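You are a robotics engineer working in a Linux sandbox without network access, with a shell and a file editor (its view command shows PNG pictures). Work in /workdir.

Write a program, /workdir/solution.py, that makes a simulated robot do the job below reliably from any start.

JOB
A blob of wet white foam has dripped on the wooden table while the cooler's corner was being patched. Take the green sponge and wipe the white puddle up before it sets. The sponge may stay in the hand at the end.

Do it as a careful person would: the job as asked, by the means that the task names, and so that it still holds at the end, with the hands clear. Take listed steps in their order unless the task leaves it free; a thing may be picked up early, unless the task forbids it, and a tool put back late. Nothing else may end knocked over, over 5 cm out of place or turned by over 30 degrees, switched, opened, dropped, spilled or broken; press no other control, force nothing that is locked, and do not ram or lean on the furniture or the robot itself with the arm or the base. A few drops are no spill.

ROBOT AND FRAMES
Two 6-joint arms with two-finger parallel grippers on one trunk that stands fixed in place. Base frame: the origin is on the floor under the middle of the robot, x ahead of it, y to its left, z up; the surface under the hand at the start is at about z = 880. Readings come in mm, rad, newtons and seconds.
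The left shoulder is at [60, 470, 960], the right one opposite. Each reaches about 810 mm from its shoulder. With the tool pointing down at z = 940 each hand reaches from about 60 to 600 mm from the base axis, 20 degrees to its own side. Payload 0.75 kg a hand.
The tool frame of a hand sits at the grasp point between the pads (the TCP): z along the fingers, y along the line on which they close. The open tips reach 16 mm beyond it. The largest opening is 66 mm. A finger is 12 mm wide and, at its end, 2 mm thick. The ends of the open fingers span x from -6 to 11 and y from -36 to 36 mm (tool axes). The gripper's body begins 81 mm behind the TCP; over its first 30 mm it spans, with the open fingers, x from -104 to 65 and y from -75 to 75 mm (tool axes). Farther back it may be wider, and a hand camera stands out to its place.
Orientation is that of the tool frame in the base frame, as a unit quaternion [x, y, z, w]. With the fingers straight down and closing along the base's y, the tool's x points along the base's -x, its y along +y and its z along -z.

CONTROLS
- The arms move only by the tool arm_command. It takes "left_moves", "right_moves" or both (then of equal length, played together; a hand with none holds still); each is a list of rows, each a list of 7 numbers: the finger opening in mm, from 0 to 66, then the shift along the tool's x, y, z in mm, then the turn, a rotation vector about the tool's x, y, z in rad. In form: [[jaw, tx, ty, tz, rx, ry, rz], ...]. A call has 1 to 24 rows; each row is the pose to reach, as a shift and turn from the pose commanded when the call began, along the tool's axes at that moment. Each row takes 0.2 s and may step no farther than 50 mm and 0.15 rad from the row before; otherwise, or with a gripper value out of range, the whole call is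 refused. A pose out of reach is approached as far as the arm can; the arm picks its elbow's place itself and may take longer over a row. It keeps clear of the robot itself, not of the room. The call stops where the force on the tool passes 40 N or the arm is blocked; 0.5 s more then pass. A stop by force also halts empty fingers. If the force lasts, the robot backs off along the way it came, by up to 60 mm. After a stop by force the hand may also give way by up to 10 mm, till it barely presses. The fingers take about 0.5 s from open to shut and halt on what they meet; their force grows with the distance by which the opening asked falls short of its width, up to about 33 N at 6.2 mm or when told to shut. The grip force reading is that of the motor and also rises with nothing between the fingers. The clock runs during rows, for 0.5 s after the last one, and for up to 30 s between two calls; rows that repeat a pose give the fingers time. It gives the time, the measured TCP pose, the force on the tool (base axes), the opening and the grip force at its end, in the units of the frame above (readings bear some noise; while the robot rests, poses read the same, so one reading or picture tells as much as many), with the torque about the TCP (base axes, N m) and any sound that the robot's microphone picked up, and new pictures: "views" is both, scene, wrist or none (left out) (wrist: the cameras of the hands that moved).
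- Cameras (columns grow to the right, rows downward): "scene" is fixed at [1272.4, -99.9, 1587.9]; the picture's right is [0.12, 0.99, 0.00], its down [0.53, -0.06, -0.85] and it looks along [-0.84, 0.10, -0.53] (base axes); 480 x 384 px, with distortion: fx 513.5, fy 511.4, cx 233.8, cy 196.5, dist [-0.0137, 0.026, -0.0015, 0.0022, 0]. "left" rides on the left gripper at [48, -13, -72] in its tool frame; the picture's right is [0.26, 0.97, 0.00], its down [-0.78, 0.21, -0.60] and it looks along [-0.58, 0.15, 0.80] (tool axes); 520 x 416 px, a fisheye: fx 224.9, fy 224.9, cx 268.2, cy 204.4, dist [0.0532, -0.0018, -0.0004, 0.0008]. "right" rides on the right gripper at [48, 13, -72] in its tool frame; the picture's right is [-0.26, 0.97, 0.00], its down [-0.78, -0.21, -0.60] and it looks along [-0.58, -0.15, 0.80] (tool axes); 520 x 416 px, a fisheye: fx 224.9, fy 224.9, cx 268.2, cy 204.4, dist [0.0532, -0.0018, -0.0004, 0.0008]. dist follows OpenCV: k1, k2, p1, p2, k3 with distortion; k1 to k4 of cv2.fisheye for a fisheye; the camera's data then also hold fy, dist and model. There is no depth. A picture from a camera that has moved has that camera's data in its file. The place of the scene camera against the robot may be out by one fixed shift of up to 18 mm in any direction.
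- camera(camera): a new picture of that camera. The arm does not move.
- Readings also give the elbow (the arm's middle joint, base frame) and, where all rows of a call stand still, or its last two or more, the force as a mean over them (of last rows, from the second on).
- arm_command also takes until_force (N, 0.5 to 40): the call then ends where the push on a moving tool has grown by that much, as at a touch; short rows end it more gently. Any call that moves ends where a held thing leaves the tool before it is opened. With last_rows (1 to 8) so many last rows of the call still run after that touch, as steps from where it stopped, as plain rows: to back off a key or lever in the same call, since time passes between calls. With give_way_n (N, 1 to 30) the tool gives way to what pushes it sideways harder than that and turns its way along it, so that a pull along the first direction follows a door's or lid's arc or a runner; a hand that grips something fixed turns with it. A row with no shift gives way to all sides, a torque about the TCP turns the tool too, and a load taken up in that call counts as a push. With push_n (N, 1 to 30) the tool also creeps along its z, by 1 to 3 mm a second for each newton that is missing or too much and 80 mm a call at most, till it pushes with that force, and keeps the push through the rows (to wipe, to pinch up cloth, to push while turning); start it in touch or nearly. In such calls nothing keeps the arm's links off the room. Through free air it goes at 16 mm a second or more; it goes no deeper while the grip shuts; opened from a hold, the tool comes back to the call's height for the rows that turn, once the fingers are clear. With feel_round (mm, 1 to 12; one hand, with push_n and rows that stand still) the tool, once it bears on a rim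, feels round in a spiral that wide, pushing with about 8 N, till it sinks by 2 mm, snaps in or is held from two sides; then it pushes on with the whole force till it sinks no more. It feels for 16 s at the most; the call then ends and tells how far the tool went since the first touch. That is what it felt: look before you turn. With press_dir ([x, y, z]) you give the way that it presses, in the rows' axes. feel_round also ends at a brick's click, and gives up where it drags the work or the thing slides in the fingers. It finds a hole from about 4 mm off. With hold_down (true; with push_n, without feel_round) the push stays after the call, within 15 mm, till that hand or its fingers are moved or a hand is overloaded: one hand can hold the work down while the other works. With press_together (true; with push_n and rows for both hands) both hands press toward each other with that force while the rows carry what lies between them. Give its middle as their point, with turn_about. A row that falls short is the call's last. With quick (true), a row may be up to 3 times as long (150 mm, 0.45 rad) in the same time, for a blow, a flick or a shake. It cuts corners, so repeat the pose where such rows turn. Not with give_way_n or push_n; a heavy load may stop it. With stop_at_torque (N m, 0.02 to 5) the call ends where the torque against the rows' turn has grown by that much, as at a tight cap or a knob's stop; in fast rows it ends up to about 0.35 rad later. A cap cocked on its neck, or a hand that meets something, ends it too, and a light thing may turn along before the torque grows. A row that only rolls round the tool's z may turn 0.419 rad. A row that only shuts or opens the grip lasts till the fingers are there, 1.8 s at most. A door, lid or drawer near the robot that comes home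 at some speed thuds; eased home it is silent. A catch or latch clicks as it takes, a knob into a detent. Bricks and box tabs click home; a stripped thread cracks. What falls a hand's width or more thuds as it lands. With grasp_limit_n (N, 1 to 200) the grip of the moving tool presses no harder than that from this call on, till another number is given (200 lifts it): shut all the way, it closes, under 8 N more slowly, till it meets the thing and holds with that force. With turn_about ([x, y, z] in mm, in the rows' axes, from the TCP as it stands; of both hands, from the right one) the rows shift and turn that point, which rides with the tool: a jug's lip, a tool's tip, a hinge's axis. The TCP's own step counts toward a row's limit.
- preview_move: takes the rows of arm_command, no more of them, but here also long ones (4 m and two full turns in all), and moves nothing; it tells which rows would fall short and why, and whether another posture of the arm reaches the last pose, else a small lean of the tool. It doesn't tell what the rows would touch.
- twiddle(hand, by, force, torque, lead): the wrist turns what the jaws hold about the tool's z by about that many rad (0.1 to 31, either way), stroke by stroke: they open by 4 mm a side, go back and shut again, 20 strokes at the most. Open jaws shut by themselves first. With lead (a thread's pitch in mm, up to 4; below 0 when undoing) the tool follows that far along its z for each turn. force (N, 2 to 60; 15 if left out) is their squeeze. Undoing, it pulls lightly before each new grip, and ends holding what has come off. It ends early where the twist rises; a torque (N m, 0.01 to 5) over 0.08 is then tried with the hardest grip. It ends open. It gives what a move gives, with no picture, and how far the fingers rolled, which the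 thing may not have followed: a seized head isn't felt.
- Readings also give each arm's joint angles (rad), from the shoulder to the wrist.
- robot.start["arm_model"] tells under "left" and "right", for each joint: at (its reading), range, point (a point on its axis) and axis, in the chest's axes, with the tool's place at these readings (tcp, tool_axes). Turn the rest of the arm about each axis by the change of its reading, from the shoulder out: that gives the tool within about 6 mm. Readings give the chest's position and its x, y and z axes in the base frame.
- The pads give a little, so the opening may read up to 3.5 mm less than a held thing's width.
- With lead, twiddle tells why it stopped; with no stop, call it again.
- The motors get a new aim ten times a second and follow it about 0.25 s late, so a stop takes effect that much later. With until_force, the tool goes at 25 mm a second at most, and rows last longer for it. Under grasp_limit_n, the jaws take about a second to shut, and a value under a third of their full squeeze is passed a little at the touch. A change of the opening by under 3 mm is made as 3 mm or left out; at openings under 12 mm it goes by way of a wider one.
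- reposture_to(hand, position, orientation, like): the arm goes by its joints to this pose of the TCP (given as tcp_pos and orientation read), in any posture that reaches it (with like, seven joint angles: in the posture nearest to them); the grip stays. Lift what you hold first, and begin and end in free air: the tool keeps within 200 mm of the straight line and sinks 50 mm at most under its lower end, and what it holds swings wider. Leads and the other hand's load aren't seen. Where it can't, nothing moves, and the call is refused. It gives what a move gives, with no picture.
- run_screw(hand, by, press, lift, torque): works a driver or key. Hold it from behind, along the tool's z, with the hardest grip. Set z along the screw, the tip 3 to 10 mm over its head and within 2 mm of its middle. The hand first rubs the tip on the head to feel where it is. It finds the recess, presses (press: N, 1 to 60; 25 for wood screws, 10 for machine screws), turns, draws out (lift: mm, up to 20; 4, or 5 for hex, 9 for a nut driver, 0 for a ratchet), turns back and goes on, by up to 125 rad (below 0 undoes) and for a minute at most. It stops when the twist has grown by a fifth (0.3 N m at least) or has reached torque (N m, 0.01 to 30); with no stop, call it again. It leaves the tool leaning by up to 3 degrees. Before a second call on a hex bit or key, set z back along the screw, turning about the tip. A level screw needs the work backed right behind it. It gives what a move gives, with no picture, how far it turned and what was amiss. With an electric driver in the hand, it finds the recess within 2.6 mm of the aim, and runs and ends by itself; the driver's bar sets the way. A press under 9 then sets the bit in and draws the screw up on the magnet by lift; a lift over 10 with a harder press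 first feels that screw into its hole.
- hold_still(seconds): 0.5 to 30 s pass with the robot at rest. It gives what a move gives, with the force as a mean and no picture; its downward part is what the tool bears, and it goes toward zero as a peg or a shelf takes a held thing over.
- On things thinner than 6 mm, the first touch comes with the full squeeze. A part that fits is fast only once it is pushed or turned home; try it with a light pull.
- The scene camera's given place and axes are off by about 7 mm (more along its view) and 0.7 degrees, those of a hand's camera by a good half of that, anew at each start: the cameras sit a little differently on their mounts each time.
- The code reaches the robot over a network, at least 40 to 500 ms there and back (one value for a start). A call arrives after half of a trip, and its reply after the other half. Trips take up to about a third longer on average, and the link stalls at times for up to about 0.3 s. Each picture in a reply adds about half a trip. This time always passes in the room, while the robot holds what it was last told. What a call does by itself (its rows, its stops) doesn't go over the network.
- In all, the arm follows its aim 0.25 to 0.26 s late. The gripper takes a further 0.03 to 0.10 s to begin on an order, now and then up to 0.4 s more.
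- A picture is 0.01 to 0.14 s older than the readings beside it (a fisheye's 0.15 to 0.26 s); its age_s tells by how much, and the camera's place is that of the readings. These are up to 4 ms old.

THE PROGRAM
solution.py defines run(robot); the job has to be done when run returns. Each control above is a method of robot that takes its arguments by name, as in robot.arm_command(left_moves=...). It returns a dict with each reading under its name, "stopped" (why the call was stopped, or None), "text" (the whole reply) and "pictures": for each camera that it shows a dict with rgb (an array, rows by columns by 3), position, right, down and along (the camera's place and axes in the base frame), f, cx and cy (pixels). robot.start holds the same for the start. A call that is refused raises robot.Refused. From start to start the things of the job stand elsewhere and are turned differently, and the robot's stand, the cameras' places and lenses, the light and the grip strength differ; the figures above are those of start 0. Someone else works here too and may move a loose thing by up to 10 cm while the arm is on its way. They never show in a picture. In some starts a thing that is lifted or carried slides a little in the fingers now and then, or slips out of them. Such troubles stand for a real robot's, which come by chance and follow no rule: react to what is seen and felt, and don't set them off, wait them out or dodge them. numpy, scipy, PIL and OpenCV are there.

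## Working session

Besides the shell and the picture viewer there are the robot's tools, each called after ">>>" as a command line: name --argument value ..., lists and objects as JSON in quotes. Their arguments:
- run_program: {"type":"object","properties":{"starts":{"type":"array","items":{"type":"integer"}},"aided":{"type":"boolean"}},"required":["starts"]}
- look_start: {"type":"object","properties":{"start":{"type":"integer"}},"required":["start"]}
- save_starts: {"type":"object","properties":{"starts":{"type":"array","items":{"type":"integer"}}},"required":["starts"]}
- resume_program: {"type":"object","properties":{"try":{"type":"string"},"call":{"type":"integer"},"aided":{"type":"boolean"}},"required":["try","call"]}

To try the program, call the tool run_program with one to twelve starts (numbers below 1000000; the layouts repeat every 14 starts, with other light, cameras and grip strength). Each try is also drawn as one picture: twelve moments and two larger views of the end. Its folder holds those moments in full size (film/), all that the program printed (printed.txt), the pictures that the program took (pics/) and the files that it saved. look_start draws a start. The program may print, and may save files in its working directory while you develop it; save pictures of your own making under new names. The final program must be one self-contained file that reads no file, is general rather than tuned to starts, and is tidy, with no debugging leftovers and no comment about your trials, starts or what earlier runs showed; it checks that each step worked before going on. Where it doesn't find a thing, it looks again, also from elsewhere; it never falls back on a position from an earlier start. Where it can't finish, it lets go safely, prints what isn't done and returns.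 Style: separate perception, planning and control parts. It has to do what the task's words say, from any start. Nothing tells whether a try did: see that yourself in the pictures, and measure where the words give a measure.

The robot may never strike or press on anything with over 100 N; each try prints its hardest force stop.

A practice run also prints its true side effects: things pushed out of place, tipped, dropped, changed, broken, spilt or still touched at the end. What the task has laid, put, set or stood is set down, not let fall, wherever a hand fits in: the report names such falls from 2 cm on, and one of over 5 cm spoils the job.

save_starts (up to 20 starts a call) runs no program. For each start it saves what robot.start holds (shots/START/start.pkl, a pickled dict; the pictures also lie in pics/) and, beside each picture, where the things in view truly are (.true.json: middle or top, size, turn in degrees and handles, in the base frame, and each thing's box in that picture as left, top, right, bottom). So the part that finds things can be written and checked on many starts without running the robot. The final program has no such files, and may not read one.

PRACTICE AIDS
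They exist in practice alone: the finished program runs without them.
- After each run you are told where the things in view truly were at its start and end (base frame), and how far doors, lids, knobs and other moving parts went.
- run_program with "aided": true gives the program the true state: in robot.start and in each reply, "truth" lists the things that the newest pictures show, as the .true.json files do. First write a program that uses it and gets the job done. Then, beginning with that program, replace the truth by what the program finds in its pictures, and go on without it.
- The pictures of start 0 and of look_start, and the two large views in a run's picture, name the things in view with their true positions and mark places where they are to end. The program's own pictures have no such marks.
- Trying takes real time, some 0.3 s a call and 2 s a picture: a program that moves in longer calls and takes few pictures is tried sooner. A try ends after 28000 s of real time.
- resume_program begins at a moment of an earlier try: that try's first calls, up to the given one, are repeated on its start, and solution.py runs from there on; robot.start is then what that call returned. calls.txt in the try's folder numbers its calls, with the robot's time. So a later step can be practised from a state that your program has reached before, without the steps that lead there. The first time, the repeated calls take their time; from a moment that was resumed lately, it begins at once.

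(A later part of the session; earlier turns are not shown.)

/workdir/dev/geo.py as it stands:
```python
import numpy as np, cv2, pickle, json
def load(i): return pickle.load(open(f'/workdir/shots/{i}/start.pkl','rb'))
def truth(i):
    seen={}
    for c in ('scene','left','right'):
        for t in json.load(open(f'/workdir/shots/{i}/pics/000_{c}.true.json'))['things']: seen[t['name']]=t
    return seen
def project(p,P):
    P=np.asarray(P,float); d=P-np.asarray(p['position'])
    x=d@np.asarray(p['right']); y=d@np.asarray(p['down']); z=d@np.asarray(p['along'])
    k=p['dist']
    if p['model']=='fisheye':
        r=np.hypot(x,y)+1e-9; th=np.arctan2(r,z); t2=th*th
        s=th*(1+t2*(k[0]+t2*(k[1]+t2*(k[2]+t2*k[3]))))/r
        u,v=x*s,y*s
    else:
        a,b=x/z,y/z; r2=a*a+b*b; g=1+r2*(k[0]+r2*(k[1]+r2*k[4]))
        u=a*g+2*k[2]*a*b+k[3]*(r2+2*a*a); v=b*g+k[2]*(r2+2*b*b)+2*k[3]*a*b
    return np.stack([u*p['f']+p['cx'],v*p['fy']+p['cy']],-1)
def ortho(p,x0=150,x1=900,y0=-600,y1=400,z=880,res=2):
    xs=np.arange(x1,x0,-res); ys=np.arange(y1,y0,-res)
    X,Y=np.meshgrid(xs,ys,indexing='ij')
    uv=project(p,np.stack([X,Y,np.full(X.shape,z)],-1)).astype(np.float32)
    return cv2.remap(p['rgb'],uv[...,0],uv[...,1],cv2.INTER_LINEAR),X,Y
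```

View /workdir/pics/ortho.png

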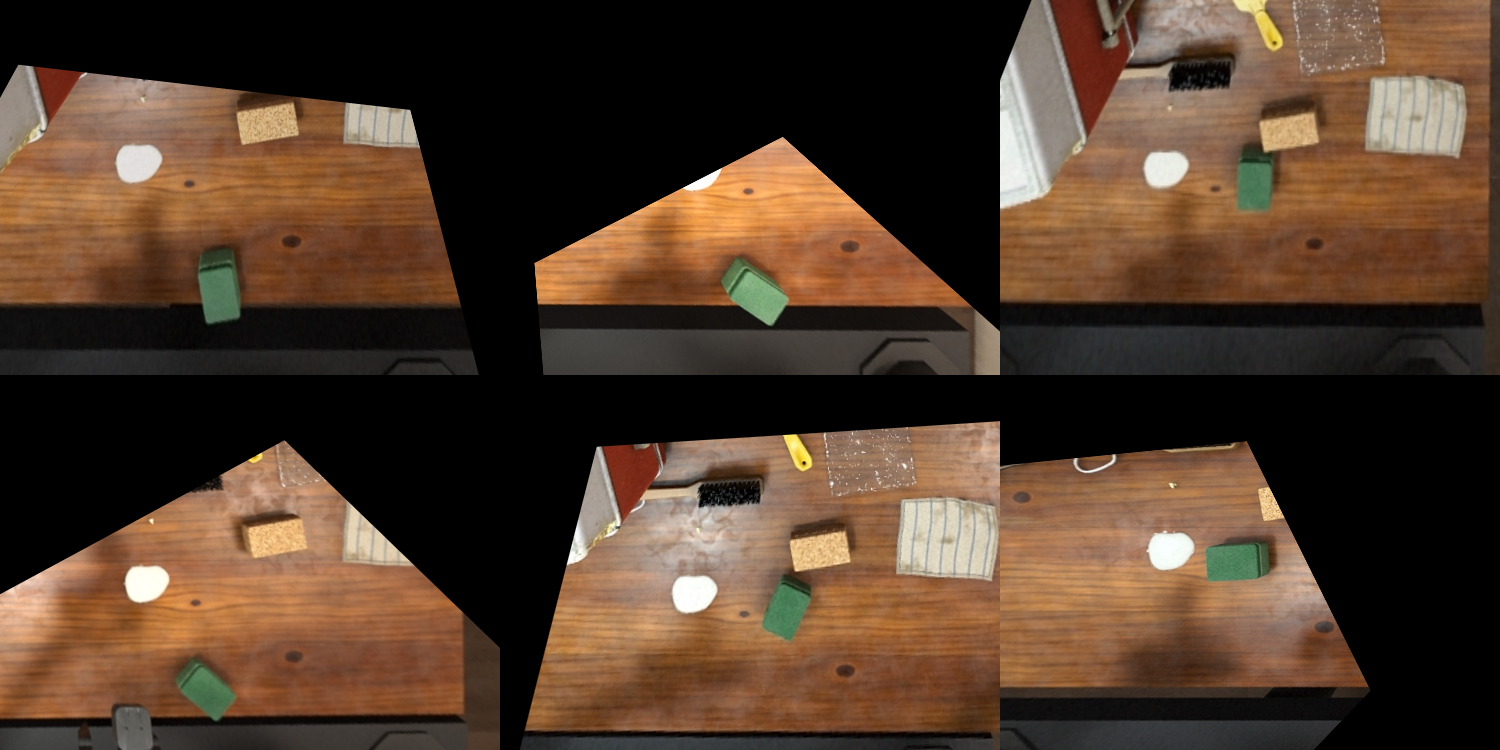

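```bash
cd /workdir/dev; cat > p2.py <<'EOF'
from geo import *
ims=[]
for i,c in ((0,'left'),(1,'right'),(3,'right'),(9,'scene'),(11,'scene'),(13,'scene'),(5,'scene'),(15,'scene')):
    d=load(i); p=d['pictures'][c]
    t=[t for t in json.load(open(f'/workdir/shots/{i}/pics/000_{c}.true.json'))['things'] if t['name']=='sponge'][0]
    b=t['box']; cx,cy=(b[0]+b[2])//2,(b[1]+b[3])//2
    im=cv2.getRectSubPix(p['rgb'],(110,110),(cx,cy))
    im=cv2.resize(im,None,fx=3.5,fy=3.5,interpolation=cv2.INTER_CUBIC)
    ims.append(im[...,::-1])
cv2.imwrite('/workdir/pics/sp.png',np.vstack([np.hstack(ims[:4]),np.hstack(ims[4:])]))
EOF
python3 p2.py
```

```text
(no output)
```

View /workdir/pics/sp.png

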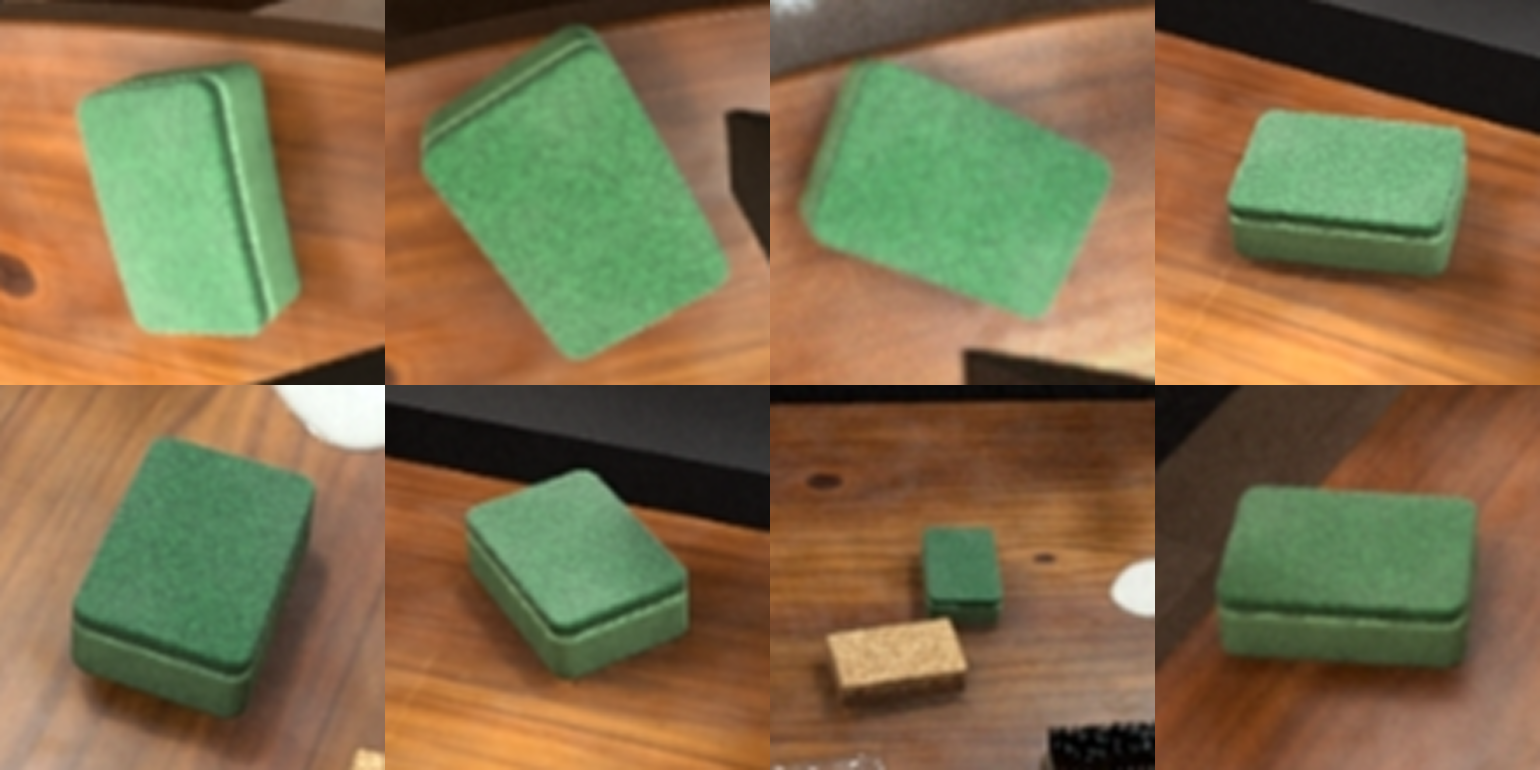

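```bash
cd /workdir; cat > dev/base.py <<'EOF'
import numpy as np, cv2, pickle
from scipy.spatial.transform import Rotation as Rot, Slerp

def tool_axes(heading, lean):
    c,s=np.cos(heading),np.sin(heading)
    z=np.array([c*np.sin(lean),s*np.sin(lean),-np.cos(lean)])
    y=np.array([-s,c,0.0])
    return np.column_stack([np.cross(y,z),y,z])

LOG=[]
def log(tag,r,extra=None):
    d={k:v for k,v in r.items() if k!='text'}
    d['tag']=tag; d['extra']=extra
    LOG.append(d)
def dump():
    pickle.dump(LOG,open('log.pkl','wb'))

class Arm:
    def __init__(s,robot,side):
        s.robot=robot; s.side=side; s.last=robot.start
        s.p=s.pos.copy(); s.R=s.rot.copy(); s.jaw=66.0
    @property
    def pos(s): return np.array(s.last[s.side+'_tcp_pos'],float)
    @property
    def rot(s): return Rot.from_quat(s.last[s.side+'_orientation']).as_matrix()
    @property
    def force(s): return np.array(s.last[s.side+'_wrist_force'],float)
    def send(s,poses,tag='',**kw):
        rows=[[float(j),*(s.R.T@(p-s.p)).tolist(),*Rot.from_matrix(s.R.T@R).as_rotvec().tolist()] for p,R,j in poses]
        r=s.robot.arm_command(**{s.side+'_moves':rows},**kw)
        s.last=r; s.p,s.R,s.jaw=poses[-1][0].copy(),poses[-1][1].copy(),poses[-1][2]
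        log(tag,r,dict(p=s.p.copy(),R=s.R.copy(),side=s.side))
        print(f"{tag} t={r['time_s']:.1f} cmd={s.p.round(1)} err={(s.pos-s.p).round(1)} rerr={np.degrees(Rot.from_matrix(s.rot@s.R.T).as_rotvec()).round(1)} F={s.force} open={r[s.side+'_opening']} gf={r[s.side+'_grip_force']} stop={r['stopped']}")
        if r['stopped']: print(r['text'])
        return r
    def go(s,p,R=None,jaw=None,step=35,turn=0.12,hold=0,tag='',views=None,**kw):
        p=np.array(p,float); R=s.R if R is None else R; jaw=s.jaw if jaw is None else jaw
        w=Rot.from_matrix(s.R.T@R).as_rotvec()
        n=max(1,int(np.ceil(max(np.linalg.norm(p-s.p)/step,np.linalg.norm(w)/turn))))
        poses=[(s.p+(p-s.p)*k/n,s.R@Rot.from_rotvec(w*k/n).as_matrix(),jaw) for k in range(1,n+1)]+[(p,R,jaw)]*hold
        while poses:
            part,poses=poses[:24],poses[24:]
            k=dict(kw)
            if views and not poses: k['views']=views
            r=s.send(part,tag,**k)
            if r['stopped']: break
        return r
EOF
cat > dev/e1.py <<'EOF'
def run(robot):
    log('start',robot.start)
    print(robot.start['truth'])
    sp=[t for t in robot.start['truth'] if t['name']=='sponge'][0] if isinstance(robot.start['truth'],list) else None
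    c=np.array(sp['centre']); k=np.array(sp['corners'])
    e,f=k[0]-k[3],k[0]-k[1]
    if np.linalg.norm(f[:2])>np.linalg.norm(e[:2]): e=f
    h=np.arctan2(e[1],e[0])
    L,Rr=Arm(robot,'left'),Arm(robot,'right')
    az=np.arctan2(c[1]-470,c[0]-60)
    if np.cos(h-az)<0: h+=np.pi
    Rr.go([330,-400,1080],tag='park')
    R=tool_axes(h,np.radians(30))
    u=np.array([np.cos(h),np.sin(h),0]); v=np.array([-np.sin(h),np.cos(h),0]); z=np.array([0,0,1.])
    for a,b,d in ((-60,0,140),(-60,40,110),(-60,-40,110),(-60,0,80),(-30,0,60),(-15,0,45)):
        L.go(c+a*u+b*v+d*z,R,tag='look',views='both',hold=1)
    print(L.last['text'])
    p=L.p.copy()
    for d in (1,1,1,1,-1,-1,-1,-1,-1,-1,2,2,2,2):
        L.go(L.p+d*v,tag='nudge%d'%d,hold=1)
    r=robot.preview_move(left_moves=[[66,0,0,100,0,0,0],[66,-100,0,200,0,0,0],[66,-300,0,300,0,0,0]])
    print(r)
    dump()
EOF
cat dev/base.py dev/e1.py > solution.py
```

```text
(no output)
```

>>> run_program --starts '[4]' --aided true

```text
start 4: the program ran to its end; ended at 28 s after 22 calls; force stops 0; side effects: sponge was laid on the spill, not wiped over it; picture: runs/002_start4/film.png
truly, at the start (base frame, mm): sponge middle [401.0, 6.0, 896.0]; sanding block middle [650.0, -200.0, 895.0], turned -80.0 degrees
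truly, at the end (base frame, mm): sponge middle [401.0, 6.0, 896.0]; crumb of old foam middle [675.0, 40.0, 883.0], turned 30.0 degrees; sanding block middle [650.0, -200.0, 895.0], turned -80.0 degrees; bench brush middle [758.0, 35.0, 903.0], turned -86.0 degrees; cotton rag middle [661.0, -450.0, 881.0], its own corners [[590.0, -350.0, 881.0], [577.0, -537.0, 882.0], [727.0, -542.0, 888.0], [737.0, -360.0, 883.0]], 95% lying open
1 t=20.7 cmd=[399.5  21.  941. ] err=[1.4 0.8 2.1] rerr=[ 0.1 -0.1 -0.1] F=[-0.5  0.9  2.3] open=65.9 gf=0.0 stop=None
nudge-1 t=21.8 cmd=[398.5  20.8 941. ] err=[1.3 0.4 1.9] rerr=[ 0.1 -0.1  0. ] F=[-0.7  1.6  1.7] open=65.9 gf=0.1 stop=None
nudge-1 t=22.8 cmd=[397.5  20.6 941. ] err=[1.5 0.2 1.5] rerr=[ 0.2 -0.  -0.1] F=[ 6.8 -5.9  5.4] open=65.9 gf=0.0 stop=None
nudge-1 t=23.9 cmd=[396.5  20.5 941. ] err=[1.5 0.  0.7] rerr=[ 0.2 -0.  -0.1] F=[ 7.4 -6.9  4. ] open=65.9 gf=0.1 stop=None
nudge2 t=25.0 cmd=[398.5  20.8 941. ] err=[-0.5 -0.3  0.4] rerr=[ 0.2  0.  -0.2] F=[-1.3  1.7  1.1] open=65.9 gf=0.0 stop=None
nudge2 t=26.1 cmd=[400.5  21.1 941. ] err=[-1.1  0.4  0.6] rerr=[ 0.3 -0.  -0.1] F=[-8.7  9.3 -1.5] open=65.9 gf=0.0 stop=None
nudge2 t=27.2 cmd=[402.4  21.5 941. ] err=[-1.2  0.3  1.6] rerr=[ 0.2 -0.1 -0.1] F=[-14.   13.3  -2.4] open=65.9 gf=0.1 stop=None
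nudge2 t=28.2 cmd=[404.4  21.8 941. ] err=[-1.7  0.8  2.5] rerr=[ 0.2 -0.1 -0.1] F=[-13.4  13.2  -3.9] open=65.9 gf=0.0 stop=None
{'stopped': None, 'text': 'left hand would fall short: row 2, 3 (row 2: joint 2 at its end (1 is at the shoulder); short by 46.0 mm and 0.0 rad; no clear posture reaches the last pose from here)', 'left hand would fall short': 'row 2, 3 (row 2: joint 2 at its end (1 is at the shoulder); short by 46.0 mm and 0.0 rad; no clear posture reaches the last pose from here)', 'truth': [{'name': 'sponge', 'centre': [401.0, 6.0, 896.0], 'corners': [[438.0, -33.0, 883.0], [423.0, 55.0, 897.0], [364.0, 45.0, 883.0], [379.0, -43.0, 883.0]], 'top_z': 912.0}, {'name': 'crumb of old foam', 'centre': [675.0, 40.0, 883.0], 'size': [13.0, 10.0, 7.0], 'yaw': 30.0, 'tilt': 0, 'foot_top_z': [880.0, 887.0]}, {'name': 'sanding block', 'centre': [650.0, -200.0, 895.0], 'size': [110.0, 62.0, 30.0], 'yaw': -80.0, 'tilt': 0, 'foot_top_z': [880.0, 910.0]}, {'name': 'bench brush', 'centre': [758.0, 35.0, 903.0], 'size': [250.0, 38.0, 46.0], 'yaw': -86.0, 'tilt': 0, 'foot_top_z': [880.0, 926.0]}, {'name': 'hanging loop', 'centre': [734.0, 187.0, 883.0], 'corners': [[768.0, 154.0, 885.0], [726.0, 227.0, 882.0], [704.0, 212.0, 882.0], [729.0, 149.0, 886.0]], 'top_z': 888.0}, {'name': 'cotton rag', 'centre': [661.0, -450.0, 881.0], 'corners': [[737.0, -360.0, 883.0], [590.0, -350.0, 881.0], [577.0, -537.0, 882.0], [727.0, -542.0, 888.0]], 'top_z': 888.0, 'own_corners': [[590.0, -350.0, 881.0], [577.0, -537.0, 882.0], [727.0, -542.0, 888.0], [737.0, -360.0, 883.0]], 'lies_open': 0.95}], 'pictures': {}}
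```

```bash
cd /workdir; ls runs/002_start4 runs/002_start4/pics; cut -c1-260 runs/002_start4/printed.txt | head -50; cat runs/002_start4/calls.txt | cut -c1-200 | head -5
```

```text
runs/002_start4:
calls.txt
film
film.png
log.pkl
pics
printed.txt
solution.py

runs/002_start4/pics:
000_left.json
000_left.png
000_right.json
000_right.png
000_scene.json
000_scene.png
002_left.json
002_left.png
002_scene.json
002_scene.png
003_left.json
003_left.png
003_scene.json
003_scene.png
004_left.json
004_left.png
004_scene.json
004_scene.png
005_left.json
005_left.png
005_scene.json
005_scene.png
006_left.json
006_left.png
006_scene.json
006_scene.png
007_left.json
007_left.png
007_scene.json
007_scene.png
[{'name': 'sponge', 'centre': [401.0, 6.0, 896.0], 'corners': [[438.0, -33.0, 883.0], [423.0, 55.0, 897.0], [364.0, 45.0, 883.0], [379.0, -43.0, 883.0]], 'top_z': 912.0}, {'name': 'sanding block', 'centre': [650.0, -200.0, 895.0], 'size': [110.0, 62.0, 30.0], 
park t=2.2 cmd=[ 330. -400. 1080.] err=[ 2.1  1.6 -1.9] rerr=[0.5 0.7 0.1] F=[10.7  4.1  4.4] open=65.9 gf=0.0 stop=None
look t=5.7 cmd=[ 390.9   65.1 1036. ] err=[-2.9  2.   1.8] rerr=[ 0.5 -0.2 -0.2] F=[-13.   11.3  -5.2] open=65.9 gf=0.1 stop=None
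look t=7.2 cmd=[ 430.3   71.9 1006. ] err=[-2.8  1.6  1.9] rerr=[ 0.4 -0.1 -0.1] F=[-14.8  11.6  -3.3] open=65.9 gf=0.1 stop=None
look t=8.8 cmd=[ 351.5   58.4 1006. ] err=[  2.6  -0.9 -11.2] rerr=[ 1.2  0.6 -0.2] F=[ 13.8 -15.3   1.3] open=65.9 gf=0.1 stop=None
look t=10.3 cmd=[390.9  65.1 976. ] err=[-3.2  2.2  2.1] rerr=[ 0.4 -0.1 -0.3] F=[-12.7  11.4  -2.2] open=65.9 gf=0.0 stop=None
look t=11.7 cmd=[396.   35.6 956. ] err=[-1.7  2.8  2.1] rerr=[ 0.2  0.2 -0.2] F=[-12.5  13.   -2.1] open=65.9 gf=0.0 stop=None
look t=13.0 cmd=[398.5  20.8 941. ] err=[-1.4  3.1  2.2] rerr=[ 0.4  0.1 -0.1] F=[-12.   13.5  -0.9] open=65.9 gf=0.0 stop=None
time_s: 13.0
left_tcp_pos: [397.1, 23.9, 943.2]
left_orientation: [0.624, 0.738, -0.165, 0.195]
left_wrist_force: [-12.0, 13.5, -0.9]
left_moment: [0.17, 0.38, -0.11]
left_opening: 65.9
left_grip_force: 0.0
left_joint angles: [0.827, 0.461, 0.0, 1.4, 0.363, 0.871, -0.756]
left_elbow: [186.1, 332.8, 1201.9]
right_tcp_pos: [330.8, -400.2, 1077.6]
right_orientation: [0.0, 1.0, 0.001, -0.011]
right_wrist_force: [7.8, 2.3, 0.1]
right_moment: [0.0, -0.23, -0.04]
right_opening: 65.9
right_grip_force: 0.0
right_joint angles: [0.246, -0.248, 0.0, 1.778, 0.009, 1.632, 0.248]
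right_elbow: [45.0, -474.0, 1265.0]
left joints allow a turn about the tool's z of: [2.269, -3.665]
chest position: [0.0, -0.1, 960.0]
chest axes: [[1.0, 0.0, 0.0], [0.0, 1.0, 0.0], [0.0, 0.0, 1.0]]
nudge1 t=14.2 cmd=[399.5  21.  941. ] err=[-1.2  1.6  1.6] rerr=[ 0.3 -0.  -0.1] F=[-13.2  14.6  -1.8] open=65.9 gf=0.1 stop=None
nudge1 t=15.3 cmd=[400.5  21.1 941. ] err=[-2.1  1.3  1.8] rerr=[ 0.2 -0.  -0.1] F=[-11.9  13.6  -1. ] open=65.9 gf=0.1 stop=None
nudge1 t=16.4 cmd=[401.4  21.3 941. ] err=[-2.5  1.3  2.3] rerr=[ 0.2 -0.  -0.1] F=[-11.8  11.8  -1.4] open=65.9 gf=0.1 stop=None
nudge1 t=17.5 cmd=[402.4  21.5 941. ] err=[-1.8  0.2  2.3] rerr=[ 0.1 -0.1  0. ] F=[-11.5  10.   -0.1] open=65.9 gf=0.0 stop=None
nudge-1 t=18.5 cmd=[401.4  21.3 941. ] err=[-0.5  0.5  2.3] rerr=[ 0.1 -0.1 -0.1] F=[-9.1  9.8 -0.4] open=65.9 gf=0.0 stop=None
nudge-1 t=19.6 cmd=[400.5  21.1 941. ] err=[0.5 0.7 2.3] rerr=[ 0.1 -0.1 -0.1] F=[-1.9  2.2  1.7] open=65.9 gf=0.0 stop=None
nudge-1 t=20.7 cmd=[399.5  21.  941. ] err=[1.4 0.8 2.1] rerr=[ 0.1 -0.1 -0.1] F=[-0.5  0.9  2.3] open=65.9 gf=0.0 stop=None
nudge-1 t=21.8 cmd=[398.5  20.8 941. ] err=[1.3 0.4 1.9] rerr=[ 0.1 -0.1  0. ] F=[-0.7  1.6  1.7] open=65.9 gf=0.1 stop=None
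nudge-1 t=22.8 cmd=[397.5  20.6 941. ] err=[1.5 0.2 1.5] rerr=[ 0.2 -0.  -0.1] F=[ 6.8 -5.9  5.4] open=65.9 gf=0.0 stop=None
nudge-1 t=23.9 cmd=[396.5  20.5 941. ] err=[1.5 0.  0.7] rerr=[ 0.2 -0.  -0.1] F=[ 7.4 -6.9  4. ] open=65.9 gf=0.1 stop=None
nudge2 t=25.0 cmd=[398.5  20.8 941. ] err=[-0.5 -0.3  0.4] rerr=[ 0.2  0.  -0.2] F=[-1.3  1.7  1.1] open=65.9 gf=0.0 stop=None
nudge2 t=26.1 cmd=[400.5  21.1 941. ] err=[-1.1  0.4  0.6] rerr=[ 0.3 -0.  -0.1] F=[-8.7  9.3 -1.5] open=65.9 gf=0.0 stop=None
nudge2 t=27.2 cmd=[402.4  21.5 941. ] err=[-1.2  0.3  1.6] rerr=[ 0.2 -0.1 -0.1] F=[-14.   13.3  -2.4] open=65.9 gf=0.1 stop=None
nudge2 t=28.2 cmd=[404.4  21.8 941. ] err=[-1.7  0.8  2.5] rerr=[ 0.2 -0.1 -0.1] F=[-13.4  13.2  -3.9] open=65.9 gf=0.0 stop=None
{'stopped': None, 'text': 'left hand would fall short: row 2, 3 (row 2: joint 2 at its end (1 is at the shoulder); short by 46.0 mm and 0.0 rad; no clear posture reaches the last pose from here)', 'left hand would fall short': 'row 2, 3 (row 2: joint 2 at its 
1 2.2 s arm_command
2 5.7 s arm_command
3 7.2 s arm_command
4 8.8 s arm_command
5 10.3 s arm_command
```

View /workdir/runs/002_start4/film.png

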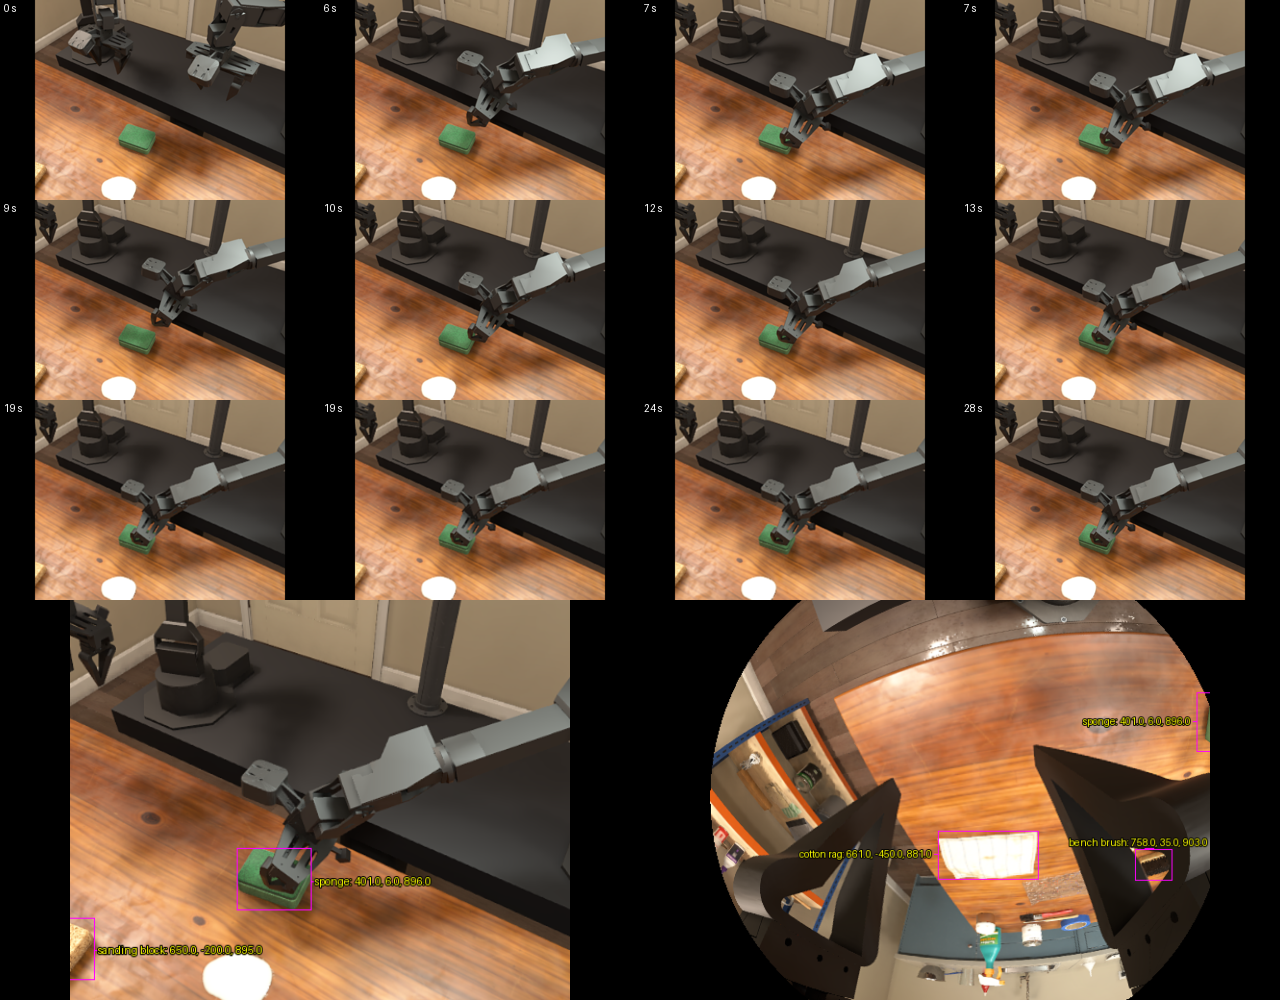

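```bash
cd /workdir; cat > dev/mont.py <<'EOF'
import sys,cv2,numpy as np,glob,os
# mont.py out cols scale files...
out,cols,sc=sys.argv[1],int(sys.argv[2]),float(sys.argv[3])
ims=[]
for f in sys.argv[4:]:
    im=cv2.imread(f); im=cv2.resize(im,(int(520*sc),int(416*sc)),interpolation=cv2.INTER_AREA if sc<1 else cv2.INTER_CUBIC)
    cv2.putText(im,os.path.basename(f)[:-4],(5,18),0,0.55,(0,255,255),2); ims.append(im)
while len(ims)%cols: ims.append(np.zeros_like(ims[0]))
cv2.imwrite(out,np.vstack([np.hstack(ims[i:i+cols]) for i in range(0,len(ims),cols)]))
EOF
python3 dev/mont.py pics/m.png 3 1 runs/002_start4/pics/00[2-7]_left.png
```

```text
(no output)
```

View /workdir/pics/m.png

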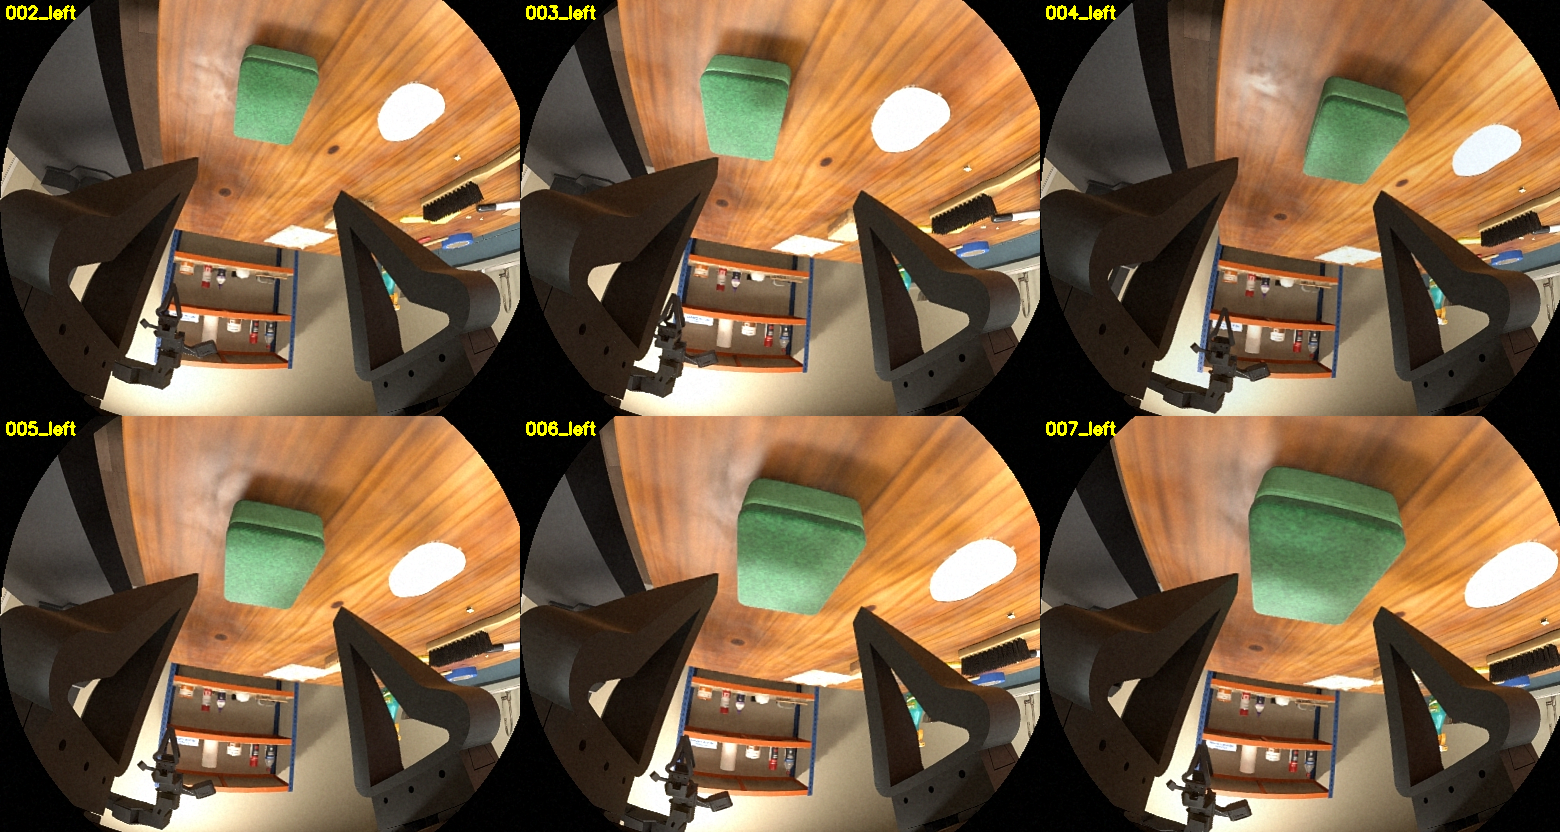

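```bash
cd /workdir/dev; cat > fit.py <<'EOF'
from geo import *
from scipy.optimize import least_squares
from scipy.spatial.transform import Rotation as Rot
from scipy import ndimage as ndi
def rays(p,uv):
    uv=np.asarray(uv,float); a=(uv[...,0]-p['cx'])/p['f']; b=(uv[...,1]-p['cy'])/p['fy']; k=p['dist']
    if p['model']=='fisheye':
        rd=np.hypot(a,b)+1e-12; th=rd.copy()
        for _ in range(12):
            t2=th*th; th=rd/(1+t2*(k[0]+t2*(k[1]+t2*(k[2]+t2*k[3]))))
        d=np.stack([a/rd*np.sin(th),b/rd*np.sin(th),np.cos(th)],-1)
    else:
        x,y=a.copy(),b.copy()
        for _ in range(8):
            r2=x*x+y*y; g=1+r2*(k[0]+r2*(k[1]+r2*k[4]))
            x,y=(a-2*k[2]*x*y-k[3]*(r2+2*x*x))/g,(b-k[2]*(r2+2*y*y)-2*k[3]*x*y)/g
        d=np.stack([x,y,np.ones_like(x)],-1); d/=np.linalg.norm(d,axis=-1,keepdims=True)
    return d@np.array([p['right'],p['down'],p['along']])
def greenness(rgb):
    f=cv2.GaussianBlur(rgb.astype(np.float32),(0,0),0.8)
    return (f[...,1]-np.maximum(f[...,0],f[...,2]))/(f[...,1]+12)
def green_mask(rgb):
    m=(greenness(rgb)>0.06).astype(np.uint8)
    return cv2.morphologyEx(m,cv2.MORPH_OPEN,np.ones((3,3),np.uint8))
def outline(rgb,m):
    c=max(cv2.findContours(m,cv2.RETR_EXTERNAL,cv2.CHAIN_APPROX_NONE)[0],key=len)[:,0].astype(float)
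    c=ndi.gaussian_filter1d(c,1.5,axis=0,mode='wrap')
    t=ndi.gaussian_filter1d(c,3,axis=0,order=1,mode='wrap'); t/=np.linalg.norm(t,axis=1,keepdims=True)+1e-9
    n=np.stack([-t[:,1],t[:,0]],1)
    if ((c-c.mean(0))*n).sum()<0: n=-n
    s=np.arange(-4,4.01,0.25)
    P=(c[:,None]+n[:,None]*s[None,:,None]).astype(np.float32)
    prof=cv2.remap(rgb.astype(np.float32),P[...,0],P[...,1],cv2.INTER_LINEAR)
    ch=(prof[...,1]-prof[...,0])
    ch=ndi.gaussian_filter1d(ch,1.5,axis=0,mode='wrap')
    inn=ch[:,2:7].mean(1); out=ch[:,-5:].mean(1)
    frac=np.clip((ch-out[:,None])/(inn-out+1e-6)[:,None],0,1)[:,6:-3]
    off=s[6]-0.125+frac.sum(1)*0.25
    o=prof[:,-5:].mean(1)
    ok=(o[:,0]>70)&(o[:,0]>1.15*o[:,1])
    return (c+n*off[:,None]),ok
def model(L=45,W=30,H=32,r=7,inset=1.0,h1=24,e=1.5):
    pts=[]
    for z,d in ((0,e),(e,0),(h1,0),(H-e,inset),(H,inset+e)):
        for sx,sy,a0 in ((1,1,0),(-1,1,90),(-1,-1,180),(1,-1,270)):
            for a in np.radians(a0+np.linspace(0,90,5)):
                pts.append([sx*(L-r)+(r-d)*np.cos(a),sy*(W-r)+(r-d)*np.sin(a),z])
    return np.array(pts)
def resid(eye,D,V):
    ax=D.mean(0); ax/=np.linalg.norm(ax); e1=np.cross(ax,[0.3,0.5,0.81]); e1/=np.linalg.norm(e1); e2=np.cross(ax,e1)
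    B=np.array([e1,e2,ax]).T
    q=D@B; q=q[:,:2]/q[:,2:]
    v=(V-eye)@B; v=v[:,:2]/v[:,2:]
    h=v[cv2.convexHull(v.astype(np.float32)*1000,returnPoints=False)[:,0]]
    t=np.roll(h,-1,0)-h; n=np.stack([t[:,1],-t[:,0]],1); n/=np.linalg.norm(n,axis=1,keepdims=True)+1e-12
    return (q@n.T-(h*n).sum(1)).max(1)
def place(V,x,y,yaw,z=880):
    return V@Rot.from_euler('z',yaw).as_matrix().T+[x,y,z]
def true_pose(t):
    c=np.array(t['centre']); k=np.array(t['corners']); e,f=k[0]-k[3]+k[1]-k[2],k[0]-k[1]+k[3]-k[2]
    a1,a2=np.arctan2(e[1],e[0]),np.arctan2(f[1],f[0])
    if np.linalg.norm(f[:2])>np.linalg.norm(e[:2]): a1=a2
    return c[0],c[1],a1
EOF
cat > f1.py <<'EOF'
from fit import *
import sys
LOG=pickle.load(open('/workdir/runs/002_start4/log.pkl','rb'))
tp=true_pose([t for t in LOG[0]['truth'] if t['name']=='sponge'][0])
obs=[]
for r in LOG:
    if r['tag']!='look': continue
    p=r['pictures']['left']; m=green_mask(p['rgb'])
    n,l,s,_=cv2.connectedComponentsWithStats(m); m=(l==1+np.argmax(s[1:,4])).astype(np.uint8)
    c,ok=outline(p['rgb'],m); obs.append((r,p,rays(p,c[ok][::2])))
def res1(x,o,V):
    r,p,D=o; tcp=np.array(r['left_tcp_pos']); E=Rot.from_rotvec(x[:3]).as_matrix()
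    return 225*resid(tcp+x[3:6]+E@(p['position']-tcp),D@E.T,V)
def allres(x):
    V=place(model(45,x[0],x[1],x[2],x[3],24,x[4]),*tp)
    return np.concatenate([res1(x[5+6*i:11+6*i],o,V) for i,o in enumerate(obs)])
s=least_squares(allres,np.r_[30,32,7,1,1.5,np.zeros(6*len(obs))],x_scale=np.r_[np.ones(5),np.tile([.01]*3+[1]*3,len(obs))],loss='soft_l1',f_scale=0.5)
print(s.x[:5],np.std(s.fun))
np.set_printoptions(precision=2,suppress=True)
for i,o in enumerate(obs): print(np.degrees(s.x[5+6*i:8+6*i]),s.x[8+6*i:11+6*i])
for V in (model(),model(45,*s.x[:4],24,s.x[4])):
  V=place(V,*tp)
  for o in obs:
    q=least_squares(res1,np.zeros(6),args=(o,V),x_scale=[.01]*3+[1]*3,loss='soft_l1',f_scale=0.5)
    print(np.degrees(q.x[:3]),q.x[3:],np.std(q.fun).round(2),o[0]['left_joint angles'],o[0]['left_wrist_force'])
EOF
python3 f1.py
```

```text
[3.03153276e+01 2.76167312e+01 7.64476471e+00 3.08385799e-04
 6.02757268e-01] 0.18123612796665403
[ 0.38 -2.66 -1.79] [ -1.04  -4.38 -18.74]
[ 0.55 -3.1  -1.81] [ -3.87  -5.08 -16.83]
[ 0.24 -2.64 -2.16] [  2.09  -4.98 -16.28]
[ 0.66 -2.97 -1.9 ] [ -1.11  -5.14 -15.42]
[ 0.48 -2.86 -1.9 ] [ -1.29  -2.89 -14.45]
[ 0.5  -2.96 -1.99] [ -1.52  -2.34 -13.32]
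[-3.42 -3.5  -1.7 ] [ -2.07   2.23 -23.55] 0.4 [0.777, 0.267, 0.0, 1.377, 0.33, 1.087, -0.724] [-13.0, 11.3, -5.2]
[-2.53 -3.92 -1.7 ] [ -5.34  -1.15 -19.66] 0.39 [0.707, 0.368, 0.0, 1.326, 0.37, 1.066, -0.817] [-14.8, 11.6, -3.3]
[-1.9  -3.12 -2.3 ] [  1.81  -1.8  -16.71] 0.35 [0.85, 0.246, 0.0, 1.55, 0.326, 0.942, -0.693] [13.8, -15.3, 1.3]
[-2.42 -3.03 -1.83] [ -0.41  -2.72 -17.78] 0.53 [0.777, 0.302, 0.0, 1.531, 0.374, 0.913, -0.801] [-12.7, 11.4, -2.2]
[-2.49 -3.22 -1.67] [ -1.03  -0.92 -14.91] 0.63 [0.81, 0.403, 0.0, 1.44, 0.367, 0.892, -0.768] [-12.5, 13.0, -2.1]
[-2.26 -3.35 -1.78] [ -1.26  -0.8  -12.6 ] 0.77 [0.827, 0.461, 0.0, 1.4, 0.363, 0.871, -0.756] [-12.0, 13.5, -0.9]
[ 0.38 -2.66 -1.79] [ -1.04  -4.38 -18.74] 0.16 [0.777, 0.267, 0.0, 1.377, 0.33, 1.087, -0.724] [-13.0, 11.3, -5.2]
[ 0.55 -3.1  -1.81] [ -3.87  -5.08 -16.83] 0.14 [0.707, 0.368, 0.0, 1.326, 0.37, 1.066, -0.817] [-14.8, 11.6, -3.3]
[ 0.24 -2.64 -2.16] [  2.09  -4.98 -16.28] 0.16 [0.85, 0.246, 0.0, 1.55, 0.326, 0.942, -0.693] [13.8, -15.3, 1.3]
[ 0.66 -2.97 -1.9 ] [ -1.11  -5.14 -15.42] 0.19 [0.777, 0.302, 0.0, 1.531, 0.374, 0.913, -0.801] [-12.7, 11.4, -2.2]
[ 0.48 -2.86 -1.9 ] [ -1.29  -2.89 -14.45] 0.18 [0.81, 0.403, 0.0, 1.44, 0.367, 0.892, -0.768] [-12.5, 13.0, -2.1]
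[ 0.5  -2.96 -1.99] [ -1.52  -2.34 -13.32] 0.23 [0.827, 0.461, 0.0, 1.4, 0.363, 0.871, -0.756] [-12.0, 13.5, -0.9]
```

```bash
cd /workdir/dev; cat > f2.py <<'EOF'
from fit import *
np.set_printoptions(precision=2,suppress=True,linewidth=150)
obs=[]
for i in range(20):
    d=load(i); p=d['pictures']['scene']; m=green_mask(p['rgb'])
    n,l,s,_=cv2.connectedComponentsWithStats(m); m=(l==1+np.argmax(s[1:,4])).astype(np.uint8)
    c,ok=outline(p['rgb'],m); obs.append((p,rays(p,c[ok][::2]),true_pose(truth(i)['sponge'])))
def allres(x):
    V=model(x[0],x[1],x[2],x[3],0,20,x[4]); out=[]
    for i,(p,D,tp) in enumerate(obs):
        out.append(500*resid(p['position'],D,place(V,*(np.array(tp)+x[5+3*i:8+3*i]))))
    return np.concatenate(out)
x0=np.r_[45,30,30,7,1,np.zeros(3*len(obs))]
for i,(p,D,tp) in enumerate(obs):
    q=least_squares(lambda x:500*resid(p['position'],D,place(model(),*(np.array(tp)+x))),np.zeros(3),x_scale=[1,1,.02]); x0[5+3*i:8+3*i]=q.x
s=least_squares(allres,x0,x_scale=np.r_[np.ones(5),np.tile([1,1,.02],len(obs))],loss='soft_l1',f_scale=0.5,max_nfev=30)
print(s.x[:5],np.std(s.fun))
print((s.x[5:].reshape(-1,3)*[1,1,57.3]).T)
LOG=pickle.load(open('/workdir/runs/002_start4/log.pkl','rb'))
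tp=true_pose([t for t in LOG[0]['truth'] if t['name']=='sponge'][0])
obs=[]
for r in LOG:
    if r['tag']!='look': continue
    p=r['pictures']['left']; m=green_mask(p['rgb'])
    n,l,s,_=cv2.connectedComponentsWithStats(m); m=(l==1+np.argmax(s[1:,4])).astype(np.uint8)
    c,ok=outline(p['rgb'],m); obs.append((r,p,rays(p,c[ok][::2])))
def res1(x,o,V):
    r,p,D=o; tcp=np.array(r['left_tcp_pos']); E=Rot.from_rotvec(x[:3]).as_matrix()
    return 225*resid(tcp+x[3:6]+E@(p['position']-tcp),D@E.T,V)
def allres(x):
    V=place(model(x[0],x[1],x[2],x[3],0,20,x[4]),*tp)
    return np.concatenate([res1(x[5:11]+x[11+6*i:17+6*i],o,V) for i,o in enumerate(obs)]+[x[11:]/np.tile([.005]*3+[1]*3,len(obs))*0.3])
s=least_squares(allres,np.r_[45,30,30,7,1,np.zeros(6+6*len(obs))],x_scale=np.r_[np.ones(5),np.tile([.01]*3+[1]*3,len(obs)+1)],loss='soft_l1',f_scale=0.5)
print(s.x[:5],np.std(s.fun)); print(s.x[5:].reshape(-1,6)*([57.3]*3+[1]*3))
EOF
python3 f2.py
```

```text
[46.6  31.62 42.7   7.81  6.86] 0.38891169321881114
[[-28.17  10.34  13.24  12.54  -8.38  18.31  -2.74 -11.51 -21.04  18.76 -34.95  -0.51  -8.16  -4.76  -3.07   0.26 -18.67   8.22  -4.22 -13.32]
 [ 22.58  12.44  24.52   7.16  -2.84  19.57 -21.38  11.42   3.43  12.17  10.89   2.27  -0.69 -10.83  14.97   0.68   4.07 -11.33  -8.04  -2.09]
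 [  1.41  -0.63  -1.22  -0.08   0.26  -0.71   0.69  -0.76   0.     0.25  -0.25  -1.03   1.19  -0.81   0.44  -0.26  -0.85   0.38   0.26   0.73]]
[47.85 32.28 29.6   8.12  0.72] 0.17949912597907092
[[ 0.5  -2.87 -1.92 -3.44  3.5  -7.27]
 [-0.03  0.16  0.13 -0.23  0.4   0.25]
 [ 0.06 -0.14  0.09 -0.4   0.22  0.25]
 [-0.17  0.13 -0.19  0.84 -0.82  0.14]
 [ 0.16 -0.08  0.02 -0.17 -0.18 -0.12]
 [-0.01  0.01  0.02  0.05  0.34 -0.38]
 [-0.   -0.09 -0.07 -0.   -0.02 -0.15]]
```

```bash
cd /workdir/dev; cat > f3.py <<'EOF'
from fit import *
ims=[]
for i,c in ((4,'left'),(1,'left'),(2,'left'),(2,'right'),(3,'right'),(4,'right')):
    d=load(i); p=d['pictures'][c]
    R=Rot.from_quat(d[c+'_orientation']).as_matrix(); t=np.array(d[c+'_tcp_pos'])
    print(c,((p['position']-t)@R).round(1),(p['along']@R).round(3),(p['right']@R).round(3))
    x0,y0,S=165,130,4
    im=cv2.resize(p['rgb'][y0:y0+110,x0:x0+200],None,fx=S,fy=S,interpolation=cv2.INTER_CUBIC)
    im=(255*(im/255.)**0.6).astype(np.uint8)[...,::-1].copy()
    for x in (-6,0,6,11):
        for y in (-36,-33,33,36):
            uv=project(p,t+R@[x,y,16]); q=((uv-[x0,y0]+0.5)*S-0.5)
            cv2.circle(im,tuple(int(round(a)) for a in q),2,(0,255,255) if abs(y)==33 else (255,255,0),-1)
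    ims.append(im)
cv2.imwrite('/workdir/pics/m.png',np.vstack([np.hstack(ims[i:i+2]) for i in (0,2,4)]))
EOF
python3 f3.py
```

```text
left [ 47.9 -13.1 -73.9] [-0.578  0.152  0.802] [ 0.253  0.967 -0.001]
left [ 48.8 -12.5 -73.4] [-0.577  0.15   0.803] [0.255 0.967 0.002]
left [ 48.7 -13.  -73.9] [-0.577  0.152  0.802] [0.256 0.967 0.001]
right [ 48.6  13.5 -72.5] [-0.577 -0.154  0.802] [-0.257  0.966  0.   ]
right [ 48.9  13.  -72.4] [-0.577 -0.153  0.802] [-0.256  0.967  0.001]
right [ 49.   12.1 -72.6] [-0.577 -0.155  0.802] [-0.258  0.966  0.001]
```

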